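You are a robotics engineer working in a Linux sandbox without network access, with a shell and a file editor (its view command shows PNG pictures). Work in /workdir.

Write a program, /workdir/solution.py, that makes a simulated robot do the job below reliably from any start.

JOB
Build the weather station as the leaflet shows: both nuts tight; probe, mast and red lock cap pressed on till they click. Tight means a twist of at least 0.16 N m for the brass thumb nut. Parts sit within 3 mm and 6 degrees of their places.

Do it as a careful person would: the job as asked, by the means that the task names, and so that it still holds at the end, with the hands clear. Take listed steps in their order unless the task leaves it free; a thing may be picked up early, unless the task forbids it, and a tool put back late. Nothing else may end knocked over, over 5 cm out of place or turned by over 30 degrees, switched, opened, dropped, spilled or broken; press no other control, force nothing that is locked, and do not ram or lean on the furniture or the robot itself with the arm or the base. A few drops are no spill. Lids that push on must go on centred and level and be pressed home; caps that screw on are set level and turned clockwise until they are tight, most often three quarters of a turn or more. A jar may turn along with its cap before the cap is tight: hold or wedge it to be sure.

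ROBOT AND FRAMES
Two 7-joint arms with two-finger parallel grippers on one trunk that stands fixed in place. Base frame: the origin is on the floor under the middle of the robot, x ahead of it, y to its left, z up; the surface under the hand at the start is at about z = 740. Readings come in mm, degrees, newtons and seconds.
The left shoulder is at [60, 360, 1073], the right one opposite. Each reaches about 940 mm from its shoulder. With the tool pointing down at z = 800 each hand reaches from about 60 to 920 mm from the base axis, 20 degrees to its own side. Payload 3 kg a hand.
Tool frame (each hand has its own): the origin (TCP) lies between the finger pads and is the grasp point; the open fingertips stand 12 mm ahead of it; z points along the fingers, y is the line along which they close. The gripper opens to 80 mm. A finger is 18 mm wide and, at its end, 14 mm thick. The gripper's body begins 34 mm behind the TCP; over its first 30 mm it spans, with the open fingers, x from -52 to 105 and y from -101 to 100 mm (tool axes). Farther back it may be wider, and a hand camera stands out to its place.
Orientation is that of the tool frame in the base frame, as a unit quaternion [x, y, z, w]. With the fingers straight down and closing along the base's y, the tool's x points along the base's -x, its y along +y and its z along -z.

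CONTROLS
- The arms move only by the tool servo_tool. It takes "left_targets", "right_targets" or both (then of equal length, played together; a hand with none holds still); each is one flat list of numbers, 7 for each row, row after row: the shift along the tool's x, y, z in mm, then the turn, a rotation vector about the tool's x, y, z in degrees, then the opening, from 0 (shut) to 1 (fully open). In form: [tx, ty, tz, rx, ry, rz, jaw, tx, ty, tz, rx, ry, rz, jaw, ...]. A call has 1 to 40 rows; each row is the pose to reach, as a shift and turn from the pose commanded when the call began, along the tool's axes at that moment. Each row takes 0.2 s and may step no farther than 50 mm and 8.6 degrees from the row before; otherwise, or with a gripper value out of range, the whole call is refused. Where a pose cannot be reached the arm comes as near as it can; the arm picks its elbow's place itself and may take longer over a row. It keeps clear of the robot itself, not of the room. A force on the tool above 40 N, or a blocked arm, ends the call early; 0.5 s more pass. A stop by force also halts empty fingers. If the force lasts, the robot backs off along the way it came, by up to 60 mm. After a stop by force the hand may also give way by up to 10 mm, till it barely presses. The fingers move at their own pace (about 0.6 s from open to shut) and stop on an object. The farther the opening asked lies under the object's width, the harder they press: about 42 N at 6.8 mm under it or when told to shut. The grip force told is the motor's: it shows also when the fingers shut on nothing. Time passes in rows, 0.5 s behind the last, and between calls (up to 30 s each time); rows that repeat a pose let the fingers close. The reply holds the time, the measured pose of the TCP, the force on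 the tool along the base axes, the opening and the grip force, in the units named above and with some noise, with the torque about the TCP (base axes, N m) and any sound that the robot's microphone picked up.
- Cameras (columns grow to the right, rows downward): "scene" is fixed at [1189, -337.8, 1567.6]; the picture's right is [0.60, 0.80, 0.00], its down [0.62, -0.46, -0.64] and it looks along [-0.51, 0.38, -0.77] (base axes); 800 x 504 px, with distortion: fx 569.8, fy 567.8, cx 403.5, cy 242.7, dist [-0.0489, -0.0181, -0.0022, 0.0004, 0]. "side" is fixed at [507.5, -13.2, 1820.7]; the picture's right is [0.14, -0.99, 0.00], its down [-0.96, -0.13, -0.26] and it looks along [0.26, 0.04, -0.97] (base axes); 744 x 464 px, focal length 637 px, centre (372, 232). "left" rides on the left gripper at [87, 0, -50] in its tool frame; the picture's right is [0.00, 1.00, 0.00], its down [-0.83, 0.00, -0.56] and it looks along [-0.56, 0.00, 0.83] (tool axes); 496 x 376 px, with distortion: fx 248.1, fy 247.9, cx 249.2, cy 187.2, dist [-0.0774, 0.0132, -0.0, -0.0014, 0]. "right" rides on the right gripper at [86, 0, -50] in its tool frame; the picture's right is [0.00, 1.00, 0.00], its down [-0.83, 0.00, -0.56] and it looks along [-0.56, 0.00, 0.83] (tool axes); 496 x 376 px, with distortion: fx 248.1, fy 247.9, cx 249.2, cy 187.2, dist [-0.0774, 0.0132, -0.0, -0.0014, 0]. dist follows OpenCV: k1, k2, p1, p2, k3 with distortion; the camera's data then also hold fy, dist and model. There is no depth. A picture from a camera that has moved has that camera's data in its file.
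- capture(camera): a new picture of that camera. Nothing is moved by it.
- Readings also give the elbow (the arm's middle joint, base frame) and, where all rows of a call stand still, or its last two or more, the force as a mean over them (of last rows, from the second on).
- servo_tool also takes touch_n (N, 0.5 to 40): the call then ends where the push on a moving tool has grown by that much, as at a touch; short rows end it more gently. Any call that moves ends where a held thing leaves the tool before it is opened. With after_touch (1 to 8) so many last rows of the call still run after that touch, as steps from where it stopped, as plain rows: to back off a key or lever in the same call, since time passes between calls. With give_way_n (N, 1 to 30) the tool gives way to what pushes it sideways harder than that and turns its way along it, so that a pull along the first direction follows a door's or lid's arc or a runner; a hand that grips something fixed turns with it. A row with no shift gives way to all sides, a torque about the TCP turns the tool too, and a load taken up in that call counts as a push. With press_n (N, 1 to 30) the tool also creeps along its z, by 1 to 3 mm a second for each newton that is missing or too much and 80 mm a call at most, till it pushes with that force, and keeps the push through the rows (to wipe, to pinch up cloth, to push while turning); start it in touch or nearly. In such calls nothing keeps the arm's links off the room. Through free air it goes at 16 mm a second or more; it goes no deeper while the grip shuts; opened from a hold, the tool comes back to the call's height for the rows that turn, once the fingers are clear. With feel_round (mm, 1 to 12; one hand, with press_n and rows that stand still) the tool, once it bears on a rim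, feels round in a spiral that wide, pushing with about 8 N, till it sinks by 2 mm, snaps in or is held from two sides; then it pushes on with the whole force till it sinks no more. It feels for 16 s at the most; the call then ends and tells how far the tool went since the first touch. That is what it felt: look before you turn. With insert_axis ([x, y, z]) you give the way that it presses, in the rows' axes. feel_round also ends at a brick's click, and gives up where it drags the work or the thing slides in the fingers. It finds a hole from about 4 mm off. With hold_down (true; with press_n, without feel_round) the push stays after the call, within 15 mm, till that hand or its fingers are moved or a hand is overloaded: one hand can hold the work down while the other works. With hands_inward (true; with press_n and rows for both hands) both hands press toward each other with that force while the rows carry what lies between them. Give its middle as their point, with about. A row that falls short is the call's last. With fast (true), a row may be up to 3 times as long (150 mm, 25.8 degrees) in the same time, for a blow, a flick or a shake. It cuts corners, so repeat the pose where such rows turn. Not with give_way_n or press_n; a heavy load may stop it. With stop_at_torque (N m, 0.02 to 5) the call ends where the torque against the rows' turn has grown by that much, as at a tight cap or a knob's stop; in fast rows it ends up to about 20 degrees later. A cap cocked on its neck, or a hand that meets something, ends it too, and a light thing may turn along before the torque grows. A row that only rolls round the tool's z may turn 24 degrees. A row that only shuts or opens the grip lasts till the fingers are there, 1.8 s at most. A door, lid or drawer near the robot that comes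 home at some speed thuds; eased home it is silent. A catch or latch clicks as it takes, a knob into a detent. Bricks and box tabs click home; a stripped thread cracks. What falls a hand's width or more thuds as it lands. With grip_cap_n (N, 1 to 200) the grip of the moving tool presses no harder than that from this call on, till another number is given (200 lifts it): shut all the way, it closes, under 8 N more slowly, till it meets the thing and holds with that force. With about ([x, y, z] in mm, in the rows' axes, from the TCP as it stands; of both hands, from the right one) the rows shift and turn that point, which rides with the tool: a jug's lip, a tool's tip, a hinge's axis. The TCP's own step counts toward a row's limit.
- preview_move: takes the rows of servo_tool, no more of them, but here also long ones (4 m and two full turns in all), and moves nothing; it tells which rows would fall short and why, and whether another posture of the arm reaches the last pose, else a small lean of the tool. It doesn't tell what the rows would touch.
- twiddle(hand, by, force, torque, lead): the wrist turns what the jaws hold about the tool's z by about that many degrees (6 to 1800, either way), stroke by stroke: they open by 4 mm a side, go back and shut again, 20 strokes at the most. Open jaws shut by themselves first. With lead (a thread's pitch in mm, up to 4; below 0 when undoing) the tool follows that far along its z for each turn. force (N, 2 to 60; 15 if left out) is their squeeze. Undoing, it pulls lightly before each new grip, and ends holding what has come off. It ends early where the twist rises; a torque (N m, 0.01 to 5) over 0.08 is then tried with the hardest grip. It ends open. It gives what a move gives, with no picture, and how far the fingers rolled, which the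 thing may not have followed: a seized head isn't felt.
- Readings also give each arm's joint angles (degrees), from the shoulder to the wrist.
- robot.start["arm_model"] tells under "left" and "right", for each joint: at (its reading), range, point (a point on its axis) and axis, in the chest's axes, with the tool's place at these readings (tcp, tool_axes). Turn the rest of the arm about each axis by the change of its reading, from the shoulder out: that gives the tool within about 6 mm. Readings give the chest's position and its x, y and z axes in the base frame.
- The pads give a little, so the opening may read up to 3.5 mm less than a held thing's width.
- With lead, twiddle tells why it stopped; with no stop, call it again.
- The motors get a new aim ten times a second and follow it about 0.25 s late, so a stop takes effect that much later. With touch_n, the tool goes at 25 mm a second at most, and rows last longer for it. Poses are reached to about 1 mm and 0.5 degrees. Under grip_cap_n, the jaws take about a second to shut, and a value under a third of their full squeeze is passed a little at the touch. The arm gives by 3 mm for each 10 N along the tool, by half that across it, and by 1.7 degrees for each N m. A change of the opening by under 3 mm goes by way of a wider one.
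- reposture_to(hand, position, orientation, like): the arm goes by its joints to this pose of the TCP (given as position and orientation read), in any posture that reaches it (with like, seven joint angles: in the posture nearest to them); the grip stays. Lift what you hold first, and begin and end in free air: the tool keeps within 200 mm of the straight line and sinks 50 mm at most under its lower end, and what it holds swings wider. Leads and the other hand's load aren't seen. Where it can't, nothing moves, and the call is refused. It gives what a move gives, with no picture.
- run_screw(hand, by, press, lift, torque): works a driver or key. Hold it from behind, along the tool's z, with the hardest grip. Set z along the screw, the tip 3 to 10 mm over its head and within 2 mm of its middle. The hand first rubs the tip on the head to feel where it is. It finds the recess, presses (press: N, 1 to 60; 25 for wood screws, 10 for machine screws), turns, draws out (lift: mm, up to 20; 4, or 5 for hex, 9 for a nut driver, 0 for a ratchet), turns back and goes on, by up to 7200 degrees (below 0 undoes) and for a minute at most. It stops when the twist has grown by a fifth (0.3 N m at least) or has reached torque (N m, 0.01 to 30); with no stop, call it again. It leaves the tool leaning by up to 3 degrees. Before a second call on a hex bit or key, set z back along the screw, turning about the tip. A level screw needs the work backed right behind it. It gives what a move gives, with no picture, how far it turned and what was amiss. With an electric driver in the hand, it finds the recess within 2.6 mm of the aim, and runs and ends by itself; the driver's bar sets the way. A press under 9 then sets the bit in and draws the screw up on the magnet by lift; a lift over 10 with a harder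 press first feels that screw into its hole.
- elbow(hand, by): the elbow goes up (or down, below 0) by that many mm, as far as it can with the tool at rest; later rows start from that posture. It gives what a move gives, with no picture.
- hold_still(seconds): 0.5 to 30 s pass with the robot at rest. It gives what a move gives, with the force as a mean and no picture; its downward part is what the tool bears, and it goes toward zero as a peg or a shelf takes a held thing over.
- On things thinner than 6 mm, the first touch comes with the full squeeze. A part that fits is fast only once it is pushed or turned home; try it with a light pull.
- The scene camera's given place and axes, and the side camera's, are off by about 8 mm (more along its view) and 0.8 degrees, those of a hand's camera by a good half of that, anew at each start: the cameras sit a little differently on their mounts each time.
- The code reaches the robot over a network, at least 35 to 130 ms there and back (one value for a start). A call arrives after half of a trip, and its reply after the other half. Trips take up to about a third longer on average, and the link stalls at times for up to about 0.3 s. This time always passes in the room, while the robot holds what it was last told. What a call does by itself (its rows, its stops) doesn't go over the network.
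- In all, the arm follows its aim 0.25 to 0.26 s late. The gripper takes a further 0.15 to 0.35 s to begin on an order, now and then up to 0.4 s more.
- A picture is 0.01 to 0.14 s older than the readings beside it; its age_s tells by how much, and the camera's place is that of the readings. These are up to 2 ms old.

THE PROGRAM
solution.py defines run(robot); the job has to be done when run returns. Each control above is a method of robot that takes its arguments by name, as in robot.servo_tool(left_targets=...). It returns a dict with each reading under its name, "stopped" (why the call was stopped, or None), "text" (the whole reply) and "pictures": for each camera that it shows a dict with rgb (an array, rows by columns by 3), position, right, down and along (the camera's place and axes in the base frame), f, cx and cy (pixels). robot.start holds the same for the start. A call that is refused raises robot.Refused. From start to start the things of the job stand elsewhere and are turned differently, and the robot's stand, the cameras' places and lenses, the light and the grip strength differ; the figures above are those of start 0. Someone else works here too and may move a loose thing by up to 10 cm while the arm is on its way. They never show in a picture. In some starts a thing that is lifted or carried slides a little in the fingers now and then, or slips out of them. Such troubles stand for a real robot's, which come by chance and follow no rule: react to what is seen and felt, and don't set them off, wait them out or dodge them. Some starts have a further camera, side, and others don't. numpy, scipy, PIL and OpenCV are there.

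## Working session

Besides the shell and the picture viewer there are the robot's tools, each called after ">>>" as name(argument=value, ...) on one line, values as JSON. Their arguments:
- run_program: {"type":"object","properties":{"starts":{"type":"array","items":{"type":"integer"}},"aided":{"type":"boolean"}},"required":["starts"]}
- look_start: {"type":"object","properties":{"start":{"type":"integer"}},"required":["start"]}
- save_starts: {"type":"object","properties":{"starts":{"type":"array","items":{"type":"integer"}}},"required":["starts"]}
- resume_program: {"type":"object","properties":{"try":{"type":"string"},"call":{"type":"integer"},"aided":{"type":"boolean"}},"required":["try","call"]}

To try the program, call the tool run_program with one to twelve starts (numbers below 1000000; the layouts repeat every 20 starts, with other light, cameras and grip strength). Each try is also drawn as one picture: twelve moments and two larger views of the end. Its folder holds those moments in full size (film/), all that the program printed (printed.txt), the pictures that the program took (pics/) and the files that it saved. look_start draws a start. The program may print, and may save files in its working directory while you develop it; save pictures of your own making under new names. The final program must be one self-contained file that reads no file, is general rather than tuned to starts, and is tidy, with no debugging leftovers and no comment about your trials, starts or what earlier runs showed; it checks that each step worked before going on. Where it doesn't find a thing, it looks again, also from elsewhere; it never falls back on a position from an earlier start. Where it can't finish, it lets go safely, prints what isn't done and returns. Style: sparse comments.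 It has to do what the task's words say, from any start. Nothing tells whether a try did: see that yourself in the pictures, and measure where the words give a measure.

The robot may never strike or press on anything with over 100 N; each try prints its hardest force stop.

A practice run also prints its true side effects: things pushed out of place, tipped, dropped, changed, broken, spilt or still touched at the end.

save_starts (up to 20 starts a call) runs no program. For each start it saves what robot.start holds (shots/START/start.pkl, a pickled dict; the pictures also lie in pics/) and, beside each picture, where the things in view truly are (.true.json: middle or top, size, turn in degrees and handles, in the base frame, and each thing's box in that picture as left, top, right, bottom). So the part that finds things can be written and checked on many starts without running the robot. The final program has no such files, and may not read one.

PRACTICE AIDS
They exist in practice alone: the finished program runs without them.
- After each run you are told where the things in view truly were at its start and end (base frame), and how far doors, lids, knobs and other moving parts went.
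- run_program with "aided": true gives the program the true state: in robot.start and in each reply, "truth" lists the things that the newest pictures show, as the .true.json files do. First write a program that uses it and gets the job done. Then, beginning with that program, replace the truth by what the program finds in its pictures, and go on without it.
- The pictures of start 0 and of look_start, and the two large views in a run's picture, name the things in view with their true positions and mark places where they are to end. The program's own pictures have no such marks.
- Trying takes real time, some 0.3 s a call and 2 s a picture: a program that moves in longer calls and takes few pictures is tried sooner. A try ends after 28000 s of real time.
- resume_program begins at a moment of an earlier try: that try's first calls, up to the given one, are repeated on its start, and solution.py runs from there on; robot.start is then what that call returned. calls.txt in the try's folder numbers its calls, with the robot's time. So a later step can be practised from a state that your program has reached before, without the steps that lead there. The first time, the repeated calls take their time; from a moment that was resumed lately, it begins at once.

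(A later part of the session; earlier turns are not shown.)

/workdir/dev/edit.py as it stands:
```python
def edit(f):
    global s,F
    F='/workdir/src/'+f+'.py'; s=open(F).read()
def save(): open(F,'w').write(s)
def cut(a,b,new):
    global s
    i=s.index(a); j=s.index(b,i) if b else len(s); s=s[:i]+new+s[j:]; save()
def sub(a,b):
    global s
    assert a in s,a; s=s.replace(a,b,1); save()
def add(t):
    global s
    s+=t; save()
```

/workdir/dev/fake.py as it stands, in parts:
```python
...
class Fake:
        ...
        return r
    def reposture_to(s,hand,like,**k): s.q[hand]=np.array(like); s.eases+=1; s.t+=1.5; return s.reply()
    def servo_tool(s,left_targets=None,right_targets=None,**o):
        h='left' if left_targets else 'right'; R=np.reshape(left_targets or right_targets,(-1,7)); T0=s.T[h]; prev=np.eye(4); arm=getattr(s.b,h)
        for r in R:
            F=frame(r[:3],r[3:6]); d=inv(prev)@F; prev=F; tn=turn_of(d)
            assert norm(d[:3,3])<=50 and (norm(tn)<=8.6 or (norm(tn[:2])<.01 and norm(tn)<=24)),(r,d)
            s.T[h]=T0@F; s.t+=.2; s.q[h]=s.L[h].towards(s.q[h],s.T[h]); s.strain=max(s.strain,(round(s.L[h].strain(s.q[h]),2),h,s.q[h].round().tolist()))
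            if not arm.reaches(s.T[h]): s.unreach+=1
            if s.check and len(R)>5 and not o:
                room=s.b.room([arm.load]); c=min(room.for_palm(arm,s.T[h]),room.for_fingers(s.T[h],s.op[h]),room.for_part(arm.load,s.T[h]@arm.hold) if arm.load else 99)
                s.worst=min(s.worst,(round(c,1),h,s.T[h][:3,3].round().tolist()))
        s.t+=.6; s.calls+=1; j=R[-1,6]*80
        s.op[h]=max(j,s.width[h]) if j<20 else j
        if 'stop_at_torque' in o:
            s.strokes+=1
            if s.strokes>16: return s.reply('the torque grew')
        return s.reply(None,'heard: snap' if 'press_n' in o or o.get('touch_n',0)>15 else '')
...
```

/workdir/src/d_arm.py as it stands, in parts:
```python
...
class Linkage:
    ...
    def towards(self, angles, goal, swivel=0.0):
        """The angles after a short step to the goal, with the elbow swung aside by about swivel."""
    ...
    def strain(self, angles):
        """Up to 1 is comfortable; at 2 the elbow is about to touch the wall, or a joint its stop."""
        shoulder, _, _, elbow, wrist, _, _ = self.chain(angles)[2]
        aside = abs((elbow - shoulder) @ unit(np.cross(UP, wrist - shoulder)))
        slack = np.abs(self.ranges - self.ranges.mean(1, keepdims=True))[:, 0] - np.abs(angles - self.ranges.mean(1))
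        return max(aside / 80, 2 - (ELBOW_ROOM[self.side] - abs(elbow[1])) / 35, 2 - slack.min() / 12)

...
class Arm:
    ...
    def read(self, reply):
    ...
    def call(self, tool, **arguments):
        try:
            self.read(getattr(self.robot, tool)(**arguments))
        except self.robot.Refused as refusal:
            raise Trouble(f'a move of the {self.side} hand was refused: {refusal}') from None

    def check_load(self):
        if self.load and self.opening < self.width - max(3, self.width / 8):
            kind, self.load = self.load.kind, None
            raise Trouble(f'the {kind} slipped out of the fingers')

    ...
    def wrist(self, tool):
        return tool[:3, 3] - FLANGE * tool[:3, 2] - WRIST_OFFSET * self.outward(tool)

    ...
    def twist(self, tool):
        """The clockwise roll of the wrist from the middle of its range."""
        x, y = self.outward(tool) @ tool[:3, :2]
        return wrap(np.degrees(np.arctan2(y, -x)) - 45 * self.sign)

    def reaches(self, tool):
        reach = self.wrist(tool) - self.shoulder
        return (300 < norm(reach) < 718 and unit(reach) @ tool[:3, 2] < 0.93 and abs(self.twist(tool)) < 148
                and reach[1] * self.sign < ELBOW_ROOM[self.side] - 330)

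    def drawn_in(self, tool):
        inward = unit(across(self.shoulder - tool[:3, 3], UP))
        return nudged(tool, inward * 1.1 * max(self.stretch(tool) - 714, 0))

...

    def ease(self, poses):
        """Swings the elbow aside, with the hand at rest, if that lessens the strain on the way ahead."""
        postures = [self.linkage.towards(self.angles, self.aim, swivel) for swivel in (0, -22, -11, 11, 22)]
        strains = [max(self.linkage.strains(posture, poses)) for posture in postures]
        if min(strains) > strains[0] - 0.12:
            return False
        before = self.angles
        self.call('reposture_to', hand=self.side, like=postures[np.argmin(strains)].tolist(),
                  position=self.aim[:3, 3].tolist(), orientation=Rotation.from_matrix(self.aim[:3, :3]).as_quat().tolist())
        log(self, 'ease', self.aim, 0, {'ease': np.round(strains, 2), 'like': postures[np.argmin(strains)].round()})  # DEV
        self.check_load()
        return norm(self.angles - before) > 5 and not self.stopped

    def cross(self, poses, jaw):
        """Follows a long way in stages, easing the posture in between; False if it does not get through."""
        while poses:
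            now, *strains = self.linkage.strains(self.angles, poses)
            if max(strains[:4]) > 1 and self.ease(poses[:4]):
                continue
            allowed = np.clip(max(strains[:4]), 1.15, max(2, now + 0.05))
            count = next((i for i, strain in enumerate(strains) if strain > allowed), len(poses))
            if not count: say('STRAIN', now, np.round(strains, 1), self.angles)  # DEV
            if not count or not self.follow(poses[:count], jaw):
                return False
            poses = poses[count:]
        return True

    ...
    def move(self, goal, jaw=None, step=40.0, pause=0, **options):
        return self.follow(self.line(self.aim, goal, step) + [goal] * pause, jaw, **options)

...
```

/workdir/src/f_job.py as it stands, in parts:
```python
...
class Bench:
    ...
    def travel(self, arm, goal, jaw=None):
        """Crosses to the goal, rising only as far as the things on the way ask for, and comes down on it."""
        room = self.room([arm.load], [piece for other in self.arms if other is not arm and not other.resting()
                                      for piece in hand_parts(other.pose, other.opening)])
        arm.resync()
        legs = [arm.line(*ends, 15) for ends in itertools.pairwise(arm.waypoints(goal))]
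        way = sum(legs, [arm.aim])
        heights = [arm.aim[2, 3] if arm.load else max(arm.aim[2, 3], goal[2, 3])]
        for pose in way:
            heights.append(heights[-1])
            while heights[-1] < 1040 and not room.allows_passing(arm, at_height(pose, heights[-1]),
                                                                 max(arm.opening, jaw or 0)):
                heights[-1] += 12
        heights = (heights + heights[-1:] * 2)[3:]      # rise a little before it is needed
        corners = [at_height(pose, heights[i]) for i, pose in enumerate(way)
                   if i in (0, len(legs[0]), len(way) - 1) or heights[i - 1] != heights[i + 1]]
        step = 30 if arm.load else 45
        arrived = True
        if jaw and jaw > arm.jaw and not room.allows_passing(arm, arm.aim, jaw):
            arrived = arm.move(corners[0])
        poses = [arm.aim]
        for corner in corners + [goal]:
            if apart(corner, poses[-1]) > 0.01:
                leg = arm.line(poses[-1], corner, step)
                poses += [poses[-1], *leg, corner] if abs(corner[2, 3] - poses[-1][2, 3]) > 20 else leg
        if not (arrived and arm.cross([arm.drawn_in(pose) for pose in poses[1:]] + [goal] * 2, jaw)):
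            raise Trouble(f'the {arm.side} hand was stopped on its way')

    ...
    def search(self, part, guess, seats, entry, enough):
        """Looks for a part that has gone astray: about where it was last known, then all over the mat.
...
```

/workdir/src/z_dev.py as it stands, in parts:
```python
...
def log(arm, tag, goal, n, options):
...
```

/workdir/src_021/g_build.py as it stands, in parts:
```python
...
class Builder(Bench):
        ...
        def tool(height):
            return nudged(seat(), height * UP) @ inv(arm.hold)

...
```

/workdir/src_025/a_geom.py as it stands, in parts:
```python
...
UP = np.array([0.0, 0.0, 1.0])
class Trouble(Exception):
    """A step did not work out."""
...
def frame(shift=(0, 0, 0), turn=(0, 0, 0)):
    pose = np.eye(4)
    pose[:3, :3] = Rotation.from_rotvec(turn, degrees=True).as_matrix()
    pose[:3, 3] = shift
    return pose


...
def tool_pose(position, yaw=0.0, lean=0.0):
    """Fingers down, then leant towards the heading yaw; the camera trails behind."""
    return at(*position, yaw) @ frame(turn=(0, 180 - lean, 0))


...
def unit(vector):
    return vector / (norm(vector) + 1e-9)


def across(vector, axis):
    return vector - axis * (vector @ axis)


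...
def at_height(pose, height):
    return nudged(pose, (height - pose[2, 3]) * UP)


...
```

```bash
cd /workdir; cat runs/02[45]_*/log.txt | awk '/^=== plan/{k=$3; t=$(NF-1)} /^direct/{ if (t>20) print k, $2, $4, $8, $9, $13}' | sort | uniq -c | awk '{printf "%s %s %s lean %s (%s,%s) c%s; ", $1,$2,$3,$4,$5,$6,$7}'; echo; python3 - <<'E'
import re,glob
import numpy as np
Q=[]
for f in glob.glob('runs/025_*/log.txt'):
    for l in open(f):
        m=re.search(r' ([lr]) \d+ (touch=4|press).* q([-\d,]+)',l)
        if m:
            q=np.array(m[3].split(','),int)
            if q[5]<10 or abs(q[4])>60: Q.append((f[10:-8],m[1],tuple(q//10*10)))
seen=set()
for x in Q:
    k=(x[0],x[1],x[2][4]//20,x[2][5]//20)
    if k not in seen: seen.add(k); print(x[0],x[1],list(map(int,x[2])))
E
```

```text
1 cap right lean 48 (-180,-165) c53.76; 1 mast left lean 48 (-180,-120) c40.50; 1 mast left lean 48 (-180,-120) c40.51; 1 mast left lean 78 (-180,-90) c38.67; 1 mast right lean 54 (-180,-45) c44.78; 1 mast right lean 60 (-180,-45) c39.20; 1 mast right lean 78 (-180,-90) c41.92; 1 mast right lean 84 (-180,-105) c40.23; 1 nut left lean -78 (-15,-90) c123.75; 1 nut left lean -84 (-15,-60) c116.31; 1 nut left lean -84 (-15,-90) c101.34; 1 nut left lean -84 (-15,-90) c108.74; 1 nut left lean -84 (0,-90) c76.91; 1 nut left lean -90 (-15,-90) c106.48; 1 nut left lean 0 (0,45) c12.49; 1 nut left lean 54 (-180,45) c32.02; 1 probe left lean -78 (0,-90) c44.37; 1 probe left lean -78 (0,-90) c50.71; 1 probe left lean -78 (0,-90) c63.15; 1 probe right lean -60 (0,-105) c56.56; 1 probe right lean -78 (0,-90) c47.40; 1 probe right lean -78 (0,-90) c63.26; 
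tart8 r [50, 60, -30, 70, -90, 30, -60]
tart8 r [50, 60, -30, 70, -80, 40, -50]
tart8 r [30, 50, -10, 70, -70, 30, -80]
tart8 r [40, 60, -20, 80, -120, 40, -30]
tart9 r [80, 90, -90, 90, -30, -20, 120]
tart6 l [20, 40, -20, 80, 60, 60, 60]
tart11 l [40, 50, -30, 90, -140, 40, -20]
```

```bash
cd /workdir; cat > /tmp/e4.py <<'E'
exec(open('/workdir/dev/edit.py').read())
edit('d_arm')
cut('''        reach = self.wrist(tool) - self.shoulder
''','    def drawn_in','''        """Whether the arm gets there in a sound posture; for one, the wrist hardly bends up from the forearm."""
        reach, fingers = self.wrist(tool) - self.shoulder, tool[:3, 2]
        ahead = unit(across(tool[:3, 3] - self.shoulder, UP)) @ fingers
        return (300 < norm(reach) < 718 and ahead < max(0.5, -1.35 * fingers[2]) and abs(self.twist(tool)) < 148
                and reach[1] * self.sign < ELBOW_ROOM[self.side] - 330)

''')
cut('    def ease(self','    def cross','''    def reposture(self, goal, like):
        self.call('reposture_to', hand=self.side, like=like.tolist(), position=goal[:3, 3].tolist(),
                  orientation=Rotation.from_matrix(goal[:3, :3]).as_quat().tolist())
        log(self, 'ease', goal, 0, {'like': like.round()})  # DEV
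        self.aim = self.pose if self.stopped else goal
        self.check_load()

    def ease(self, poses):
        """Swings the elbow aside, with the hand at rest, if that lessens the strain on the way ahead."""
        postures = [self.linkage.towards(self.angles, self.aim, swivel) for swivel in (0, -22, -11, 11, 22)]
        strains = [max(self.linkage.strains(posture, poses)) for posture in postures]
        if min(strains) > strains[0] - 0.12:
            return False
        self.reposture(self.aim, postures[np.argmin(strains)])
        return norm(self.angles - postures[0]) > 5 and not self.stopped

    def unwind(self):
        """Gets out of an awkward posture: straight up, and from there back to the one that the arm began in."""
        if self.linkage.strain(self.angles) > 1.5:
            self.move(self.drawn_in(at_height(self.aim, 1080)))
            self.reposture(tool_pose((580, 230 * self.sign, 1080)), self.linkage.zero)

''')
edit('f_job')
sub('''            raise Trouble(f'the {arm.side} hand was stopped on its way')''','''            arm.unwind()
            raise Trouble(f'the {arm.side} hand was stopped on its way')''')
s=open('/workdir/dev/fake.py').read()
s=s.replace("def reposture_to(s,hand,like,**k): s.q[hand]=np.array(like);","def reposture_to(s,hand,like,position,orientation):\n        T=frame(position); T[:3,:3]=Rotation.from_quat(orientation).as_matrix(); s.T[hand]=T; q=np.array(like)\n        for _ in range(3): q=s.L[hand].towards(q,T)\n        s.q[hand]=q;")
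s=s.replace("if s.check and len(R)>5 and not o:","if s.check and len(R)>5 and not o and (arm.load or s.op[h]>0 and arm.jaw>0):")
open('/workdir/dev/fake.py','w').write(s)
E
python3 /tmp/e4.py; cd dev; (timeout 570 python3 t17.py mast,cap 9 > /tmp/o1.txt 2>&1 &) ; timeout 570 python3 t17.py probe,nut 9 > /tmp/o2.txt 2>&1; sleep 5; cat /tmp/o1.txt /tmp/o2.txt | cut -c1-330
```

```text
mast 0 [837. -50.] ['aside right 5 [ 615.73 -190.16  757.87]', 'direct right lean 54 lift 3 yaw -180 135 r'] worst 11.7 [739.0, 5.0, 952.0] unreach 0 eases 0 strain 1.34  cpu 12
mast 1 [845. -57.] ['direct right lean 36 lift 4 yaw 75 120 rel'] worst 10.3 [844.0, -61.0, 847.0] unreach 0 eases 0 strain 1.09  cpu 6
mast 0 [ 845. -115.] ['aside right 49 [ 615.79 -183.44  757.87]', 'direct right lean -84 lift 0 yaw 0 -120 re'] worst 13.7 [738.0, 14.0, 950.0] unreach 0 eases 2 strain 1.07  cpu 12
mast 1 [ 828. -137.] ['direct right lean 6 lift 5 yaw 30 135 rele'] worst 14.4 [827.0, -137.0, 848.0] unreach 4 eases 0 strain 0.87  cpu 4
mast 0 [860.  17.] ['carry [-80.   138.56   0.  ] left [ -0.   ', 'aside left 37 [789.81 338.24 757.87]', 'carry [  80.   -138.56    0.  ] left [ -0.', 'direct left lean -78 lift 2 yaw 0 -45 rele'] worst 10.5 [677.0, 177.0, 894.0] unreach 0 eases 0 strain 1.14  cpu 26
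mast 1 [824.  39.] ['carry [-80.   138.56   0.  ] left [ -0.   ', 'aside left 18 [774.07 363.78 759.  ]', 'carry [  80.   -138.56    0.  ] left [ -0.', 'direct left lean 0 lift 4 yaw -30 15 relea'] worst 9.2 [772.0, 365.0, 830.0] unreach 0 eases 0 strain 0.57  cpu 67
mast 0 [ 882. -161.] ['aside right 43 [ 627.98 -211.35  757.87]', 'direct right lean 66 lift 3 yaw -180 60 re'] worst 15.4 [785.0, -179.0, 795.0] unreach 0 eases 1 strain 1.49  cpu 11
mast 1 [ 828. -100.] ['direct right lean 18 lift 3 yaw 60 120 rel'] worst 10.4 [827.0, -102.0, 847.0] unreach 0 eases 0 strain 0.98  cpu 4
mast 0 [ 813. -160.] ['aside right 43 [ 642.25 -216.86  757.87]', 'direct right lean 66 lift 3 yaw -180 60 re'] worst 16.3 [668.0, -134.0, 808.0] unreach 0 eases 1 strain 1.36  cpu 12
cap 0 [732. -89.] ['direct right lean 6 lift 3 yaw 30 120 rele'] worst 10.1 [731.0, -90.0, 832.0] unreach 0 eases 0 strain 0.19  cpu 6
cap 1 [660. -72.] ['direct right lean 42 lift 4 yaw -180 -180 '] worst 11.1 [673.0, -67.0, 880.0] unreach 0 eases 0 strain 0.49  cpu 14
cap 2 [721. -80.] ['handover right cost 73 gap 30 at [693.56 128.27 989.  ] [ 0.19  0.74 -0.65] [-0.04 -0.98 -0.19]'] worst 13.3 [711.0, -38.0, 937.0] unreach 0 eases 1 strain 0.93  cpu 61
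cap 0 [700. -44.] ['direct right lean 18 lift 1 yaw 30 -180 re'] worst 9.8 [698.0, -45.0, 806.0] unreach 0 eases 0 strain 0.72  cpu 13
cap 1 [706. -45.] ['aside right 27 [ 656.28 -167.13  756.55]', 'direct left lean 42 lift 6 yaw -180 60 rel'] worst 5.1 [699.0, -51.0, 901.0] unreach 0 eases 0 strain 1.51 ('left', [71.0, 70.0, -42.0, 89.0, -31.0, -16.0, -104.0]) cpu 33
cap 2 [ 711. -103.] ['handover left cost 78 gap 28 at [ 695.22 -131.73  989.  ] [ 0.11 -0.83 -0.55] [-0.14  0.95 -0.2'] worst 9.4 [704.0, -108.0, 841.0] unreach 0 eases 3 strain 1.15  cpu 52
cap 0 [ 645. -159.] ['direct left lean 6 lift 2 yaw -60 45 relea'] worst 15.3 [723.0, -20.0, 986.0] unreach 0 eases 0 strain 0.66  cpu 4
cap 1 [660. -80.] ['handover right cost 63 gap 22 at [658.56 128.04 959.  ] [ 0.14  0.46 -0.87] [-0.2  -0.96 -0.19]'] worst 9.2 [662.0, -82.0, 911.0] unreach 0 eases 0 strain 0.66  cpu 23
cap 2 [ 777. -123.] ['handover right cost 80 gap 29 at [ 659.14   38.05 1019.  ] [ 0.22  0.84 -0.49] [-0.1  -0.99  0.'] worst 13.1 [777.0, -123.0, 822.0] unreach 0 eases 0 strain 0.84  cpu 38
probe 0 [843. -20.] ['aside right 45 [ 647.62 -171.18  756.66]', 'direct right lean -78 lift 4 yaw 0 -120 re'] worst 3.0 [839.0, -26.0, 795.0] unreach 1 eases 1 strain 1.1  cpu 16
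probe 0 [764. -57.] ['aside right 52 [ 629.57 -187.32  756.66]', 'direct right lean 48 lift 6 yaw -180 90 re'] worst 3.7 [761.0, -62.0, 794.0] unreach 0 eases 3 strain 1.08  cpu 21
probe 0 [815. -82.] ['aside right 15 [ 657.83 -197.33  756.66]', 'direct left lean 42 lift 6 yaw -180 90 rel'] worst 5.3 [808.0, -76.0, 795.0] unreach 0 eases 5 strain 1.22  cpu 16
```

```bash
cd /workdir && ls && wc -l src/*.py && cp -r src src_026 && cat build.py && cat dev/x_slip.py
```

```text
build.py
dev
lg.sh
lib_dev.py
mont.py
pics
runs
shots
show.sh
solution.py
src
src_015
src_020
src_021
src_023
src_024
src_025
start0
   207 src/a_geom.py
   149 src/b_kit.py
   520 src/c_view.py
   258 src/d_arm.py
   357 src/e_plan.py
   260 src/f_job.py
   443 src/g_build.py
    32 src/z_dev.py
  2226 total
import glob,sys,re
final=len(sys.argv)>1 and sys.argv[1]=='final'
s=''
for f in sorted(glob.glob('/workdir/src/*.py')):
    if final and 'z_dev' in f: continue
    s+=open(f).read()
if final: s=''.join(l for l in s.splitlines(True) if not l.rstrip().endswith('# DEV')).rstrip()+'\n'
compile(s,'solution.py','exec')
open('/workdir/solution.py','w').write(s); print(len(s.splitlines()),'lines')

ODDS = {'probe': 0.5, 'plate': 0.12, 'roof': 0.25, 'nut': 0.3, 'mast': 0.5, 'bearing': 0.4, 'hub': 0.3, 'cup': 0.3, 'cap': 0.6}
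_follow, _close_on = Arm.follow, Builder.close_on
def _close2(self, grasp, part):
    _close_on(self, grasp, part)
    if not hasattr(self, 'rng'):
        self.rng = np.random.default_rng(int(abs(self.left.robot.start['left_position'][0]) * 10 + abs(self.left.robot.start['right_position'][1]) * 1000)); self.dropped = set()
    grasp.arm.drop_in = None
    if self.rng.uniform() < ODDS[part.kind] and id(part) not in self.dropped:
        grasp.arm.drop_in = int(self.rng.integers(3, 26)); self.dropped.add(id(part))
def _follow2(self, poses, jaw=None, **options):
    if self.load and getattr(self, 'drop_in', None) is not None and not options and jaw is None and poses:
        k = self.drop_in
        if k < len(poses) + 1:
            self.drop_in = None
            poses = (poses + poses[-1:] * 4)[:k + 3]
            rows = []
            for i, pose in enumerate(poses):
                r = inv(self.aim) @ pose
                rows += [*r[:3, 3], *turn_of(r), 0 if i < k - 1 else min(1, (self.width + 9) / 80)]
            kind = self.load.kind
            self.call('servo_tool', **{self.side + '_targets': rows}); self.aim = poses[-1]
            say('DROP', kind, poses[k][:3, 3])
            self.call('hold_still', seconds=0.5)
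            return _follow(self, [self.aim] * 6, 0)
        self.drop_in -= len(poses)
    return _follow(self, poses, jaw, **options)
Arm.follow, Builder.close_on = _follow2, _close2
ODDS = {'probe': 0.8, 'plate': 0.08, 'roof': 0.15, 'nut': 0.35, 'mast': 0.7, 'bearing': 0.5, 'hub': 0.35, 'cup': 0.45, 'cap': 0.8}
_mount, _tighten = Builder.mount, Builder.tighten
def _mount2(self, kind, base, places, entry):
    try:
        return _mount(self, kind, base, places, entry)
    except Stuck as e:
        print('SKIP', e); say('SKIP', e)
        if kind not in ('probe', 'nut', 'cup', 'cap'): raise
        self.stand_clear()
        for p in [p for p in self.loose if p.kind == kind and id(p) in self.dropped]: self.loose.remove(p); self.holders.append(Part('junk', p.pose, p.shape))
        ghost = Part(kind, base.pose @ places[0]); ghost.ghost = True
        return ghost
Builder.mount = _mount2
Builder.tighten = lambda self, nut: None if hasattr(nut, 'ghost') else _tighten(self, nut)
```

```bash
cd /workdir && cat src/a_geom.py src/b_kit.py
```

```text
"""Builds the weather station: probe, louvre plates, roof, nuts, mast, bearing, hub, cups and cap.

The hand cameras are calibrated on the kit itself, and parts are found by fitting their outlines
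to the pictures. Lengths are in mm, angles in degrees, poses are 4x4 matrices.
"""
import collections
import copy
import functools
import itertools

import cv2
import numpy as np
from numpy.linalg import inv, norm
from scipy.optimize import least_squares
from scipy.spatial import ConvexHull, cKDTree
from scipy.spatial.transform import Rotation

UP = np.array([0.0, 0.0, 1.0])


class Trouble(Exception):
    """A step did not work out."""


class Stuck(Exception):
    """There is no point in trying again."""


# ---------------------------------------------------------------- geometry

def frame(shift=(0, 0, 0), turn=(0, 0, 0)):
    pose = np.eye(4)
    pose[:3, :3] = Rotation.from_rotvec(turn, degrees=True).as_matrix()
    pose[:3, 3] = shift
    return pose


def at(x=0.0, y=0.0, z=0.0, yaw=0.0):
    return frame((x, y, z), (0, 0, yaw))


def tool_pose(position, yaw=0.0, lean=0.0):
    """Fingers down, then leant towards the heading yaw; the camera trails behind."""
    return at(*position, yaw) @ frame(turn=(0, 180 - lean, 0))


def moved(pose, points):
    return points @ pose[:3, :3].T + pose[:3, 3]


def nudged(pose, shift=(0, 0, 0), turn=(0, 0, 0)):
    """The pose shifted, and turned about its own origin, along the base axes."""
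    result = frame(pose[:3, 3] + shift, turn)
    result[:3, :3] = result[:3, :3] @ pose[:3, :3]
    return result


def turn_of(pose):
    return Rotation.from_matrix(pose[:3, :3]).as_rotvec(degrees=True)


def yaw_of(pose):
    return np.degrees(np.arctan2(pose[1, 0] - pose[0, 1], pose[0, 0] + pose[1, 1]))


def tilt_of(pose):
    return np.degrees(np.arccos(np.clip(pose[2, 2], -1, 1)))


def wrap(angle, period=360.0):
    return (angle + period / 2) % period - period / 2


def unit(vector):
    return vector / (norm(vector) + 1e-9)


def across(vector, axis):
    return vector - axis * (vector @ axis)


def limited(vector, length):
    return vector * min(1.0, length / (norm(vector) + 1e-9))


def at_height(pose, height):
    return nudged(pose, (height - pose[2, 3]) * UP)


def levelled(pose):
    return at(*pose[:3, 3], yaw_of(pose))


def apart(a, b):
    """A distance between poses that counts a degree as a millimetre."""
    return norm(a[:3, 3] - b[:3, 3]) + np.degrees(np.arccos(np.clip(((a * b)[:3, :3].sum() - 1) / 2, -1, 1)))


def circle(radius, z, x=0.0, y=0.0):
    n = 4 * int(np.clip(2.5 + radius / 3, 3, 8))
    a = np.arange(n) * 2 * np.pi / n
    radius = radius / (1 - (np.pi / n) ** 2 / 3)
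    return np.c_[x + radius * np.cos(a), y + radius * np.sin(a), np.full(n, z)]


def rounded(length, width, radius, z):
    ring = circle(radius, z)
    signs = [(1, 1), (-1, 1), (-1, -1), (1, -1)]
    quarter = len(ring) // 4
    return np.vstack([np.roll(ring, -i * quarter, 0)[:quarter + 1]
                      + [sx * (length / 2 - radius), sy * (width / 2 - radius), 0]
                      for i, (sx, sy) in enumerate(signs)])


def lathe(*profile, x=0.0):
    return np.vstack([circle(radius, z, x) for radius, z in profile])


def box(xs, ys, zs):
    return np.stack(np.meshgrid(xs, ys, zs, indexing='ij'), -1).reshape(-1, 3).astype(float)


def lattice(span, pitch=1.0, heights=(0,)):
    steps = np.arange(-span, span + pitch / 2, pitch)
    return box(steps, steps, heights)


def along(a, b, pitch=2.5):
    """Samples of the segment from a to b: point, direction and the length each stands for."""
    length = norm(b - a)
    n = int(np.ceil(length / pitch))
    return [[*(a + (b - a) * (i + 0.5) / n), *((b - a) / length), length / n] for i in range(n)]


class Solid:
    """A convex piece, with samples of its edges and its skin."""

    def __init__(self, points, colour=None, drawn=True, rim_coloured=True):
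        hull = ConvexHull(points)
        normals = hull.equations[:, :3]
        self.colour = colour
        self.planes = np.unique(hull.equations.round(5), axis=0)
        self.middle = (points.min(0) + points.max(0)) / 2
        self.radius = norm(points - self.middle, axis=1).max()
        self.edges = np.array([
            [*sample, *normals[i], *normals[j]]
            for i, corners in enumerate(hull.simplices) for k, j in enumerate(hull.neighbors[i])
            if drawn and j > i and normals[i] @ normals[j] < 0.9999
            for sample in along(*points[np.delete(corners, k)])]).reshape(-1, 13)
        a, b, c = points[hull.simplices].transpose(1, 0, 2)
        area = np.cumsum(norm(np.cross(b - a, c - a), axis=1)) / 2
        count = np.arange(int(area[-1] / 9) + 8) + 0.5
        face = np.searchsorted(area, count / len(count) * area[-1])
        u, v = np.sqrt(count * 0.7549 % 1)[:, None], (count * 0.5698 % 1)[:, None]
        self.skin = a[face] * (1 - u) + b[face] * u * (1 - v) + c[face] * u * v
        self.normals = normals[face] * (rim_coloured | (np.abs(normals[face, 2:]) > 0.9))
        self.cloud = np.vstack([self.skin, points[hull.vertices]])

    def gap(self, points):
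        return (points @ self.planes[:, :3].T + self.planes[:, 3]).max(1)

    def hides(self, points, eye, margin):
        start = points @ self.planes[:, :3].T + self.planes[:, 3] - margin
        rate = self.planes[:, :3] @ eye + self.planes[:, 3] - margin - start
        rate[np.abs(rate) < 1e-9] = 1e-9
        cut = -start / rate
        return np.where(rate < 0, cut, 0).max(1).clip(0) < np.where(rate > 0, cut, 1).min(1).clip(None, 1)


class Shape:
    """Convex pieces, and the lines that show on them (rims of holes and the like)."""

    def __init__(self, solids, marks=(), creased=False):
        self.solids = solids
        self.cloud = np.vstack([s.cloud for s in solids])
        self.middle = (self.cloud.min(0) + self.cloud.max(0)) / 2
        self.radius = norm(self.cloud - self.middle, axis=1).max()
        self.middles = np.array([s.middle for s in solids])
        self.radii = np.array([s.radius for s in solids])
        self.edges = np.vstack([s.edges for s in solids])
        self.creases = creased & (np.abs((self.edges[:, 7:10] * self.edges[:, 10:]).sum(1)) < 0.01)
        self.marks = np.array([sample for loop in marks for a, b in zip(loop, np.roll(loop, -1, 0))
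                               for sample in along(a, b)]).reshape(-1, 7)

    def outline(self, eye):
        sight = eye - self.edges[:, :3]
        one, other = ((sight * self.edges[:, i:i + 3]).sum(1) > 0 for i in (7, 10))
        return np.vstack([self.edges[(one != other) | (one & self.creases), :7], self.marks])

    def hides(self, points, eye, margin):
        hidden = np.zeros(len(points), bool)
        sight = points - eye
        towards = self.middles - eye
        aside = (towards ** 2).sum(1) - (sight @ towards.T) ** 2 / (sight ** 2).sum(1)[:, None]
        for solid, near in zip(self.solids, (aside < (self.radii + 2) ** 2).T):
            if near.any():
                hidden[near] |= solid.hides(points[near], eye, margin)
        return hidden

    def gap(self, points):
        least = 30.0
        for solid in self.solids:
            near = points[norm(points - solid.middle, axis=1) < solid.radius + least]
            if len(near):
                least = min(least, solid.gap(near).min())
        return least


# ---------------------------------------------------------------- the kit and the hand

SPAN = 42.0         # rods, either side of the foot's middle
ROD_TOP = 139.0
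SOCKET_RADIUS = 17.8
RODS = (-SPAN, SPAN)
THIRDS = (-120, 120, 0)
BOWL = frame((46.5, -6.1, 7), (-90, 0, 0))


def cup_bowl():
    return moved(BOWL, lathe(*[(17.8 * np.cos(a), 17.8 * np.sin(a)) for a in np.radians([0, 18, 36, 54, 72, 86])]))


def hub_socket(angle):
    square = np.array([(1, 1, 0), (-1, 1, 0), (-1, -1, 0), (1, -1, 0)]) * 4.05
    return moved(at(yaw=angle) @ at(SOCKET_RADIUS, 0, 12), square)


def louvre():
    return np.vstack([rounded(129.6, 57.8, 28.8, 0), rounded(129.6, 57.8, 28.8, 7.5), rounded(119, 47, 23.4, 12)])


SHAPES = {
    'foot': Shape(
        [Solid(np.vstack([rounded(149, 84.4, 9.6, z) for z in (0, 14)]), 'green', drawn=False),
         Solid(lathe((7.9, 14), (7.9, 28)))]
        + [Solid(lathe((2.9, 30), (2.9, ROD_TOP - 1), (1.8, ROD_TOP), x=x)) for x in RODS]
        + [Solid(lathe((6.5, 14), (6.5, 30), x=x), drawn=False) for x in RODS],
        [rounded(148.6, 84.2, 9.4, 14), circle(3.3, 28)]),
    'plate': Shape([Solid(louvre(), 'white')] + [Solid(lathe((7, 12), (7, 17), x=x), drawn=False) for x in RODS],
                   [circle(12.8, z) for z in (0, 12)] + [circle(3.7, z, x) for x in RODS for z in (0, 17)]),
    'roof': Shape([Solid(louvre(), 'teal')],
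                  [circle(radius, z, x) for radius, x in ((5.1, 0), (3.6, -SPAN), (3.6, SPAN)) for z in (0, 12)]),
    'nut': Shape([Solid(lathe((11.2, 4.2), (11.2, 13.3)), 'brass'), Solid(lathe((7.4, 0), (7.4, 4.2)), 'brass')],
                 [circle(*ring) for ring in ((11.15, 13.3), (3.85, 13.3), (11.15, 4.2), (7.35, 0), (3.5, 0))]),
    'probe': Shape([Solid(lathe((7.5, 19.6), (7.5, 39.7), (4.9, 44)), 'brass'),
                    Solid(lathe((7.6, 0), (7.6, 19.6)), 'black'),
                    Solid(lathe((1.75, -12), (1.75, 0)))]),
    'mast': Shape([Solid(lathe((8.8, 0), (8.8, 40)), 'steel'),
                   Solid(lathe((3.6, 40), (3.6, 61.7))),
                   Solid(lathe((2.3, 61.7), (2.3, 69), (1.7, 70))),
                   Solid(lathe((4.5, -10), (4.5, 0)))]),
    'bearing': Shape([Solid(lathe((11, 0), (11, 7)), 'seal', rim_coloured=False)],
                     [circle(radius, 7) for radius in (4, 5.8, 9.34)]),
    'hub': Shape([Solid(lathe((25.7, 0), (25.7, 12)), 'orange')], [circle(4, 12)] + [hub_socket(a) for a in THIRDS]),
    'cup': Shape([Solid(cup_bowl(), 'black'),
                  Solid(box((-5.8, 5.8), (-5.8, 5.8), (0, 14)), 'black'),
                  Solid(box((5.8, 30), (-2.6, 2.6), (4.8, 9.4)), 'black'),
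                  Solid(box((-3.65, 3.65), (-3.65, 3.65), (-10, 0)), 'black')],
                 [moved(BOWL, circle(16.1, 0))], creased=True),
    'cap': Shape([Solid(lathe((6.6, 0), (7.45, 0.9), (7.45, 19.6), (5.2, 24)), 'red')]),
}

HOLDERS = {
    'probe': Shape([Solid(lathe((11, -14), (11, 0)), 'wood')]),
    'mast': Shape([Solid(lathe((12.9, -12), (12.9, 0)), 'wood')]),
    'bearing': Shape([Solid(box((-5.5, 5.5), (-16, 16), (-6, 0)), 'wood')]),
    'cup': Shape([Solid(box((-9.1, 9.1), (-9.1, 9.1), (-18, 0)), 'wood')]),
}

HOLDER_HEIGHT = {'probe': 14, 'mast': 12, 'bearing': 6, 'cup': 18}
BOARD = Shape([Solid(box((-420, 420), (-150, 150), (-9, 0)), drawn=False)], [rounded(828, 288, 5, 0)])
BOARD_RIM = Shape(BOARD.solids, [rounded(828, 288, 5, 0), rounded(840, 300, 9, 0), rounded(840, 300, 9, -9)])
CLICKING = ('probe', 'mast', 'cap')
REVERSIBLE = {'bearing': 7, 'hub': 12}     # either side may be up; their thickness
LOUVRES = ('plate', 'roof')
ROTOR = ('hub', 'cup')
COUNT = {'roof': 1, 'plate': 5, 'foot': 1, 'hub': 1, 'cup': 3, 'cap': 1, 'bearing': 1, 'probe': 1, 'mast': 1, 'nut': 2}
PERIOD = {'foot': 180, 'plate': 180, 'roof': 180, 'hub': 120, 'cup': 360}     # the others are round

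# The likeness from which on a part counts as seen; small and dark parts show fewer of their edges.
SURE = dict.fromkeys(COUNT, 0.3) | {'plate': 0.38, 'roof': 0.38, 'hub': 0.36, 'foot': 0.27, 'cup': 0.24, 'bearing': 0.19}

# Each colour is a measure of log(red / green), log(green / blue) and log brightness, taken
# relative to the mat, with the least value that a part of that colour shows.
COLOURS = {
    'white': (lambda a, b, v: v - 2 * np.maximum(b - 0.15, 0) - 2 * np.abs(a - 0.05), -0.9),
    'teal': (lambda a, b, v: -a, 0.3),
    'green': (lambda a, b, v: 4 * np.maximum(0.2 - np.abs(a + 0.2), 0), 0.1),
    'brass': (lambda a, b, v: b - 2 * np.maximum(a - 0.45, 0) + 2 * np.maximum(v - 0.5, 0), 0.25),
    'seal': (lambda a, b, v: a - b, 0.08),
    'red': (lambda a, b, v: a - b, 0.4),
    'orange': (lambda a, b, v: a + b / 2, 0.4),
    'black': (lambda a, b, v: -v, 0.2),
    'steel': (lambda a, b, v: 2 * np.minimum(a, 0.2) + np.minimum(-v, 0.5) - np.maximum(b - 0.4, 0), -0.6),
    'wood': (lambda a, b, v: a + b, 0.2),
}

FINGER = Shape([Solid(box((-9, 9), (0, 14), (-6, 12)), drawn=False),
                Solid(np.vstack([box((-9, 9), (9, 15.5), (-6,)), box((-10.5, 10.5), (18, 26.5), (-23, -36))]),
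                      drawn=False)])
PALM = Shape([Solid(np.vstack([box((-20, 20), (-101, 101), (-34,)), box((-27, 27), (-103, 103), (-67,)),
                               box((-32, 32), (-103, 103), (-105,))]), drawn=False),
              Solid(box((-52, -20), (-17, 17), (-45, -80)), drawn=False),
              Solid(box((72, 105), (-15, 15), (-34, -66)), drawn=False),
              Solid(np.vstack([box((25, 35), (-8, 8), (-78, -92)), box((80, 95), (-8, 8), (-55, -68))]), drawn=False),
              Solid(lathe((50, -100), (55, -260)), drawn=False)])


def finger_poses(tool, opening):
    return [tool @ at(0, opening / 2), tool @ at(0, -opening / 2, 0, 180)]


def hand_parts(tool, opening):
    return [Part('palm', tool, PALM)] + [Part('finger', pose, FINGER) for pose in finger_poses(tool, opening)]


class Part:
    def __init__(self, kind, pose, shape=None):
        self.kind = kind
        self.pose = pose
        self.shape = shape or SHAPES[kind]

    @property
    def position(self):
        return self.pose[:3, 3]

    @property
    def middle(self):
        return moved(self.pose, self.shape.middle)

    def cloud(self):
        return moved(self.pose, self.shape.cloud)


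def shifted(parts, shift):
    return [Part(part.kind, nudged(part.pose, shift), part.shape) for part in parts]


def holder_of(part):
    return Part('holder', levelled(part.pose), HOLDERS[part.kind])


def ground(board, points):
    """The height of the mat or, beside it, of the table under the points."""
    return board[2, 3] - 9 * (np.abs(moved(inv(board), points)[..., :2]) > (421, 151)).any(-1)


def on_table(board, points):
    """Which points lie over the table, short of the leaflet."""
    x, y, _ = moved(inv(board), points).T
    return (np.abs(x) < 560) & (y > -205) & (y < np.where(np.abs(x) < 235, 166, 200))


def clearance(board, part):
    cloud = part.cloud()
    return (cloud[:, 2] - ground(board, cloud)).min()
```

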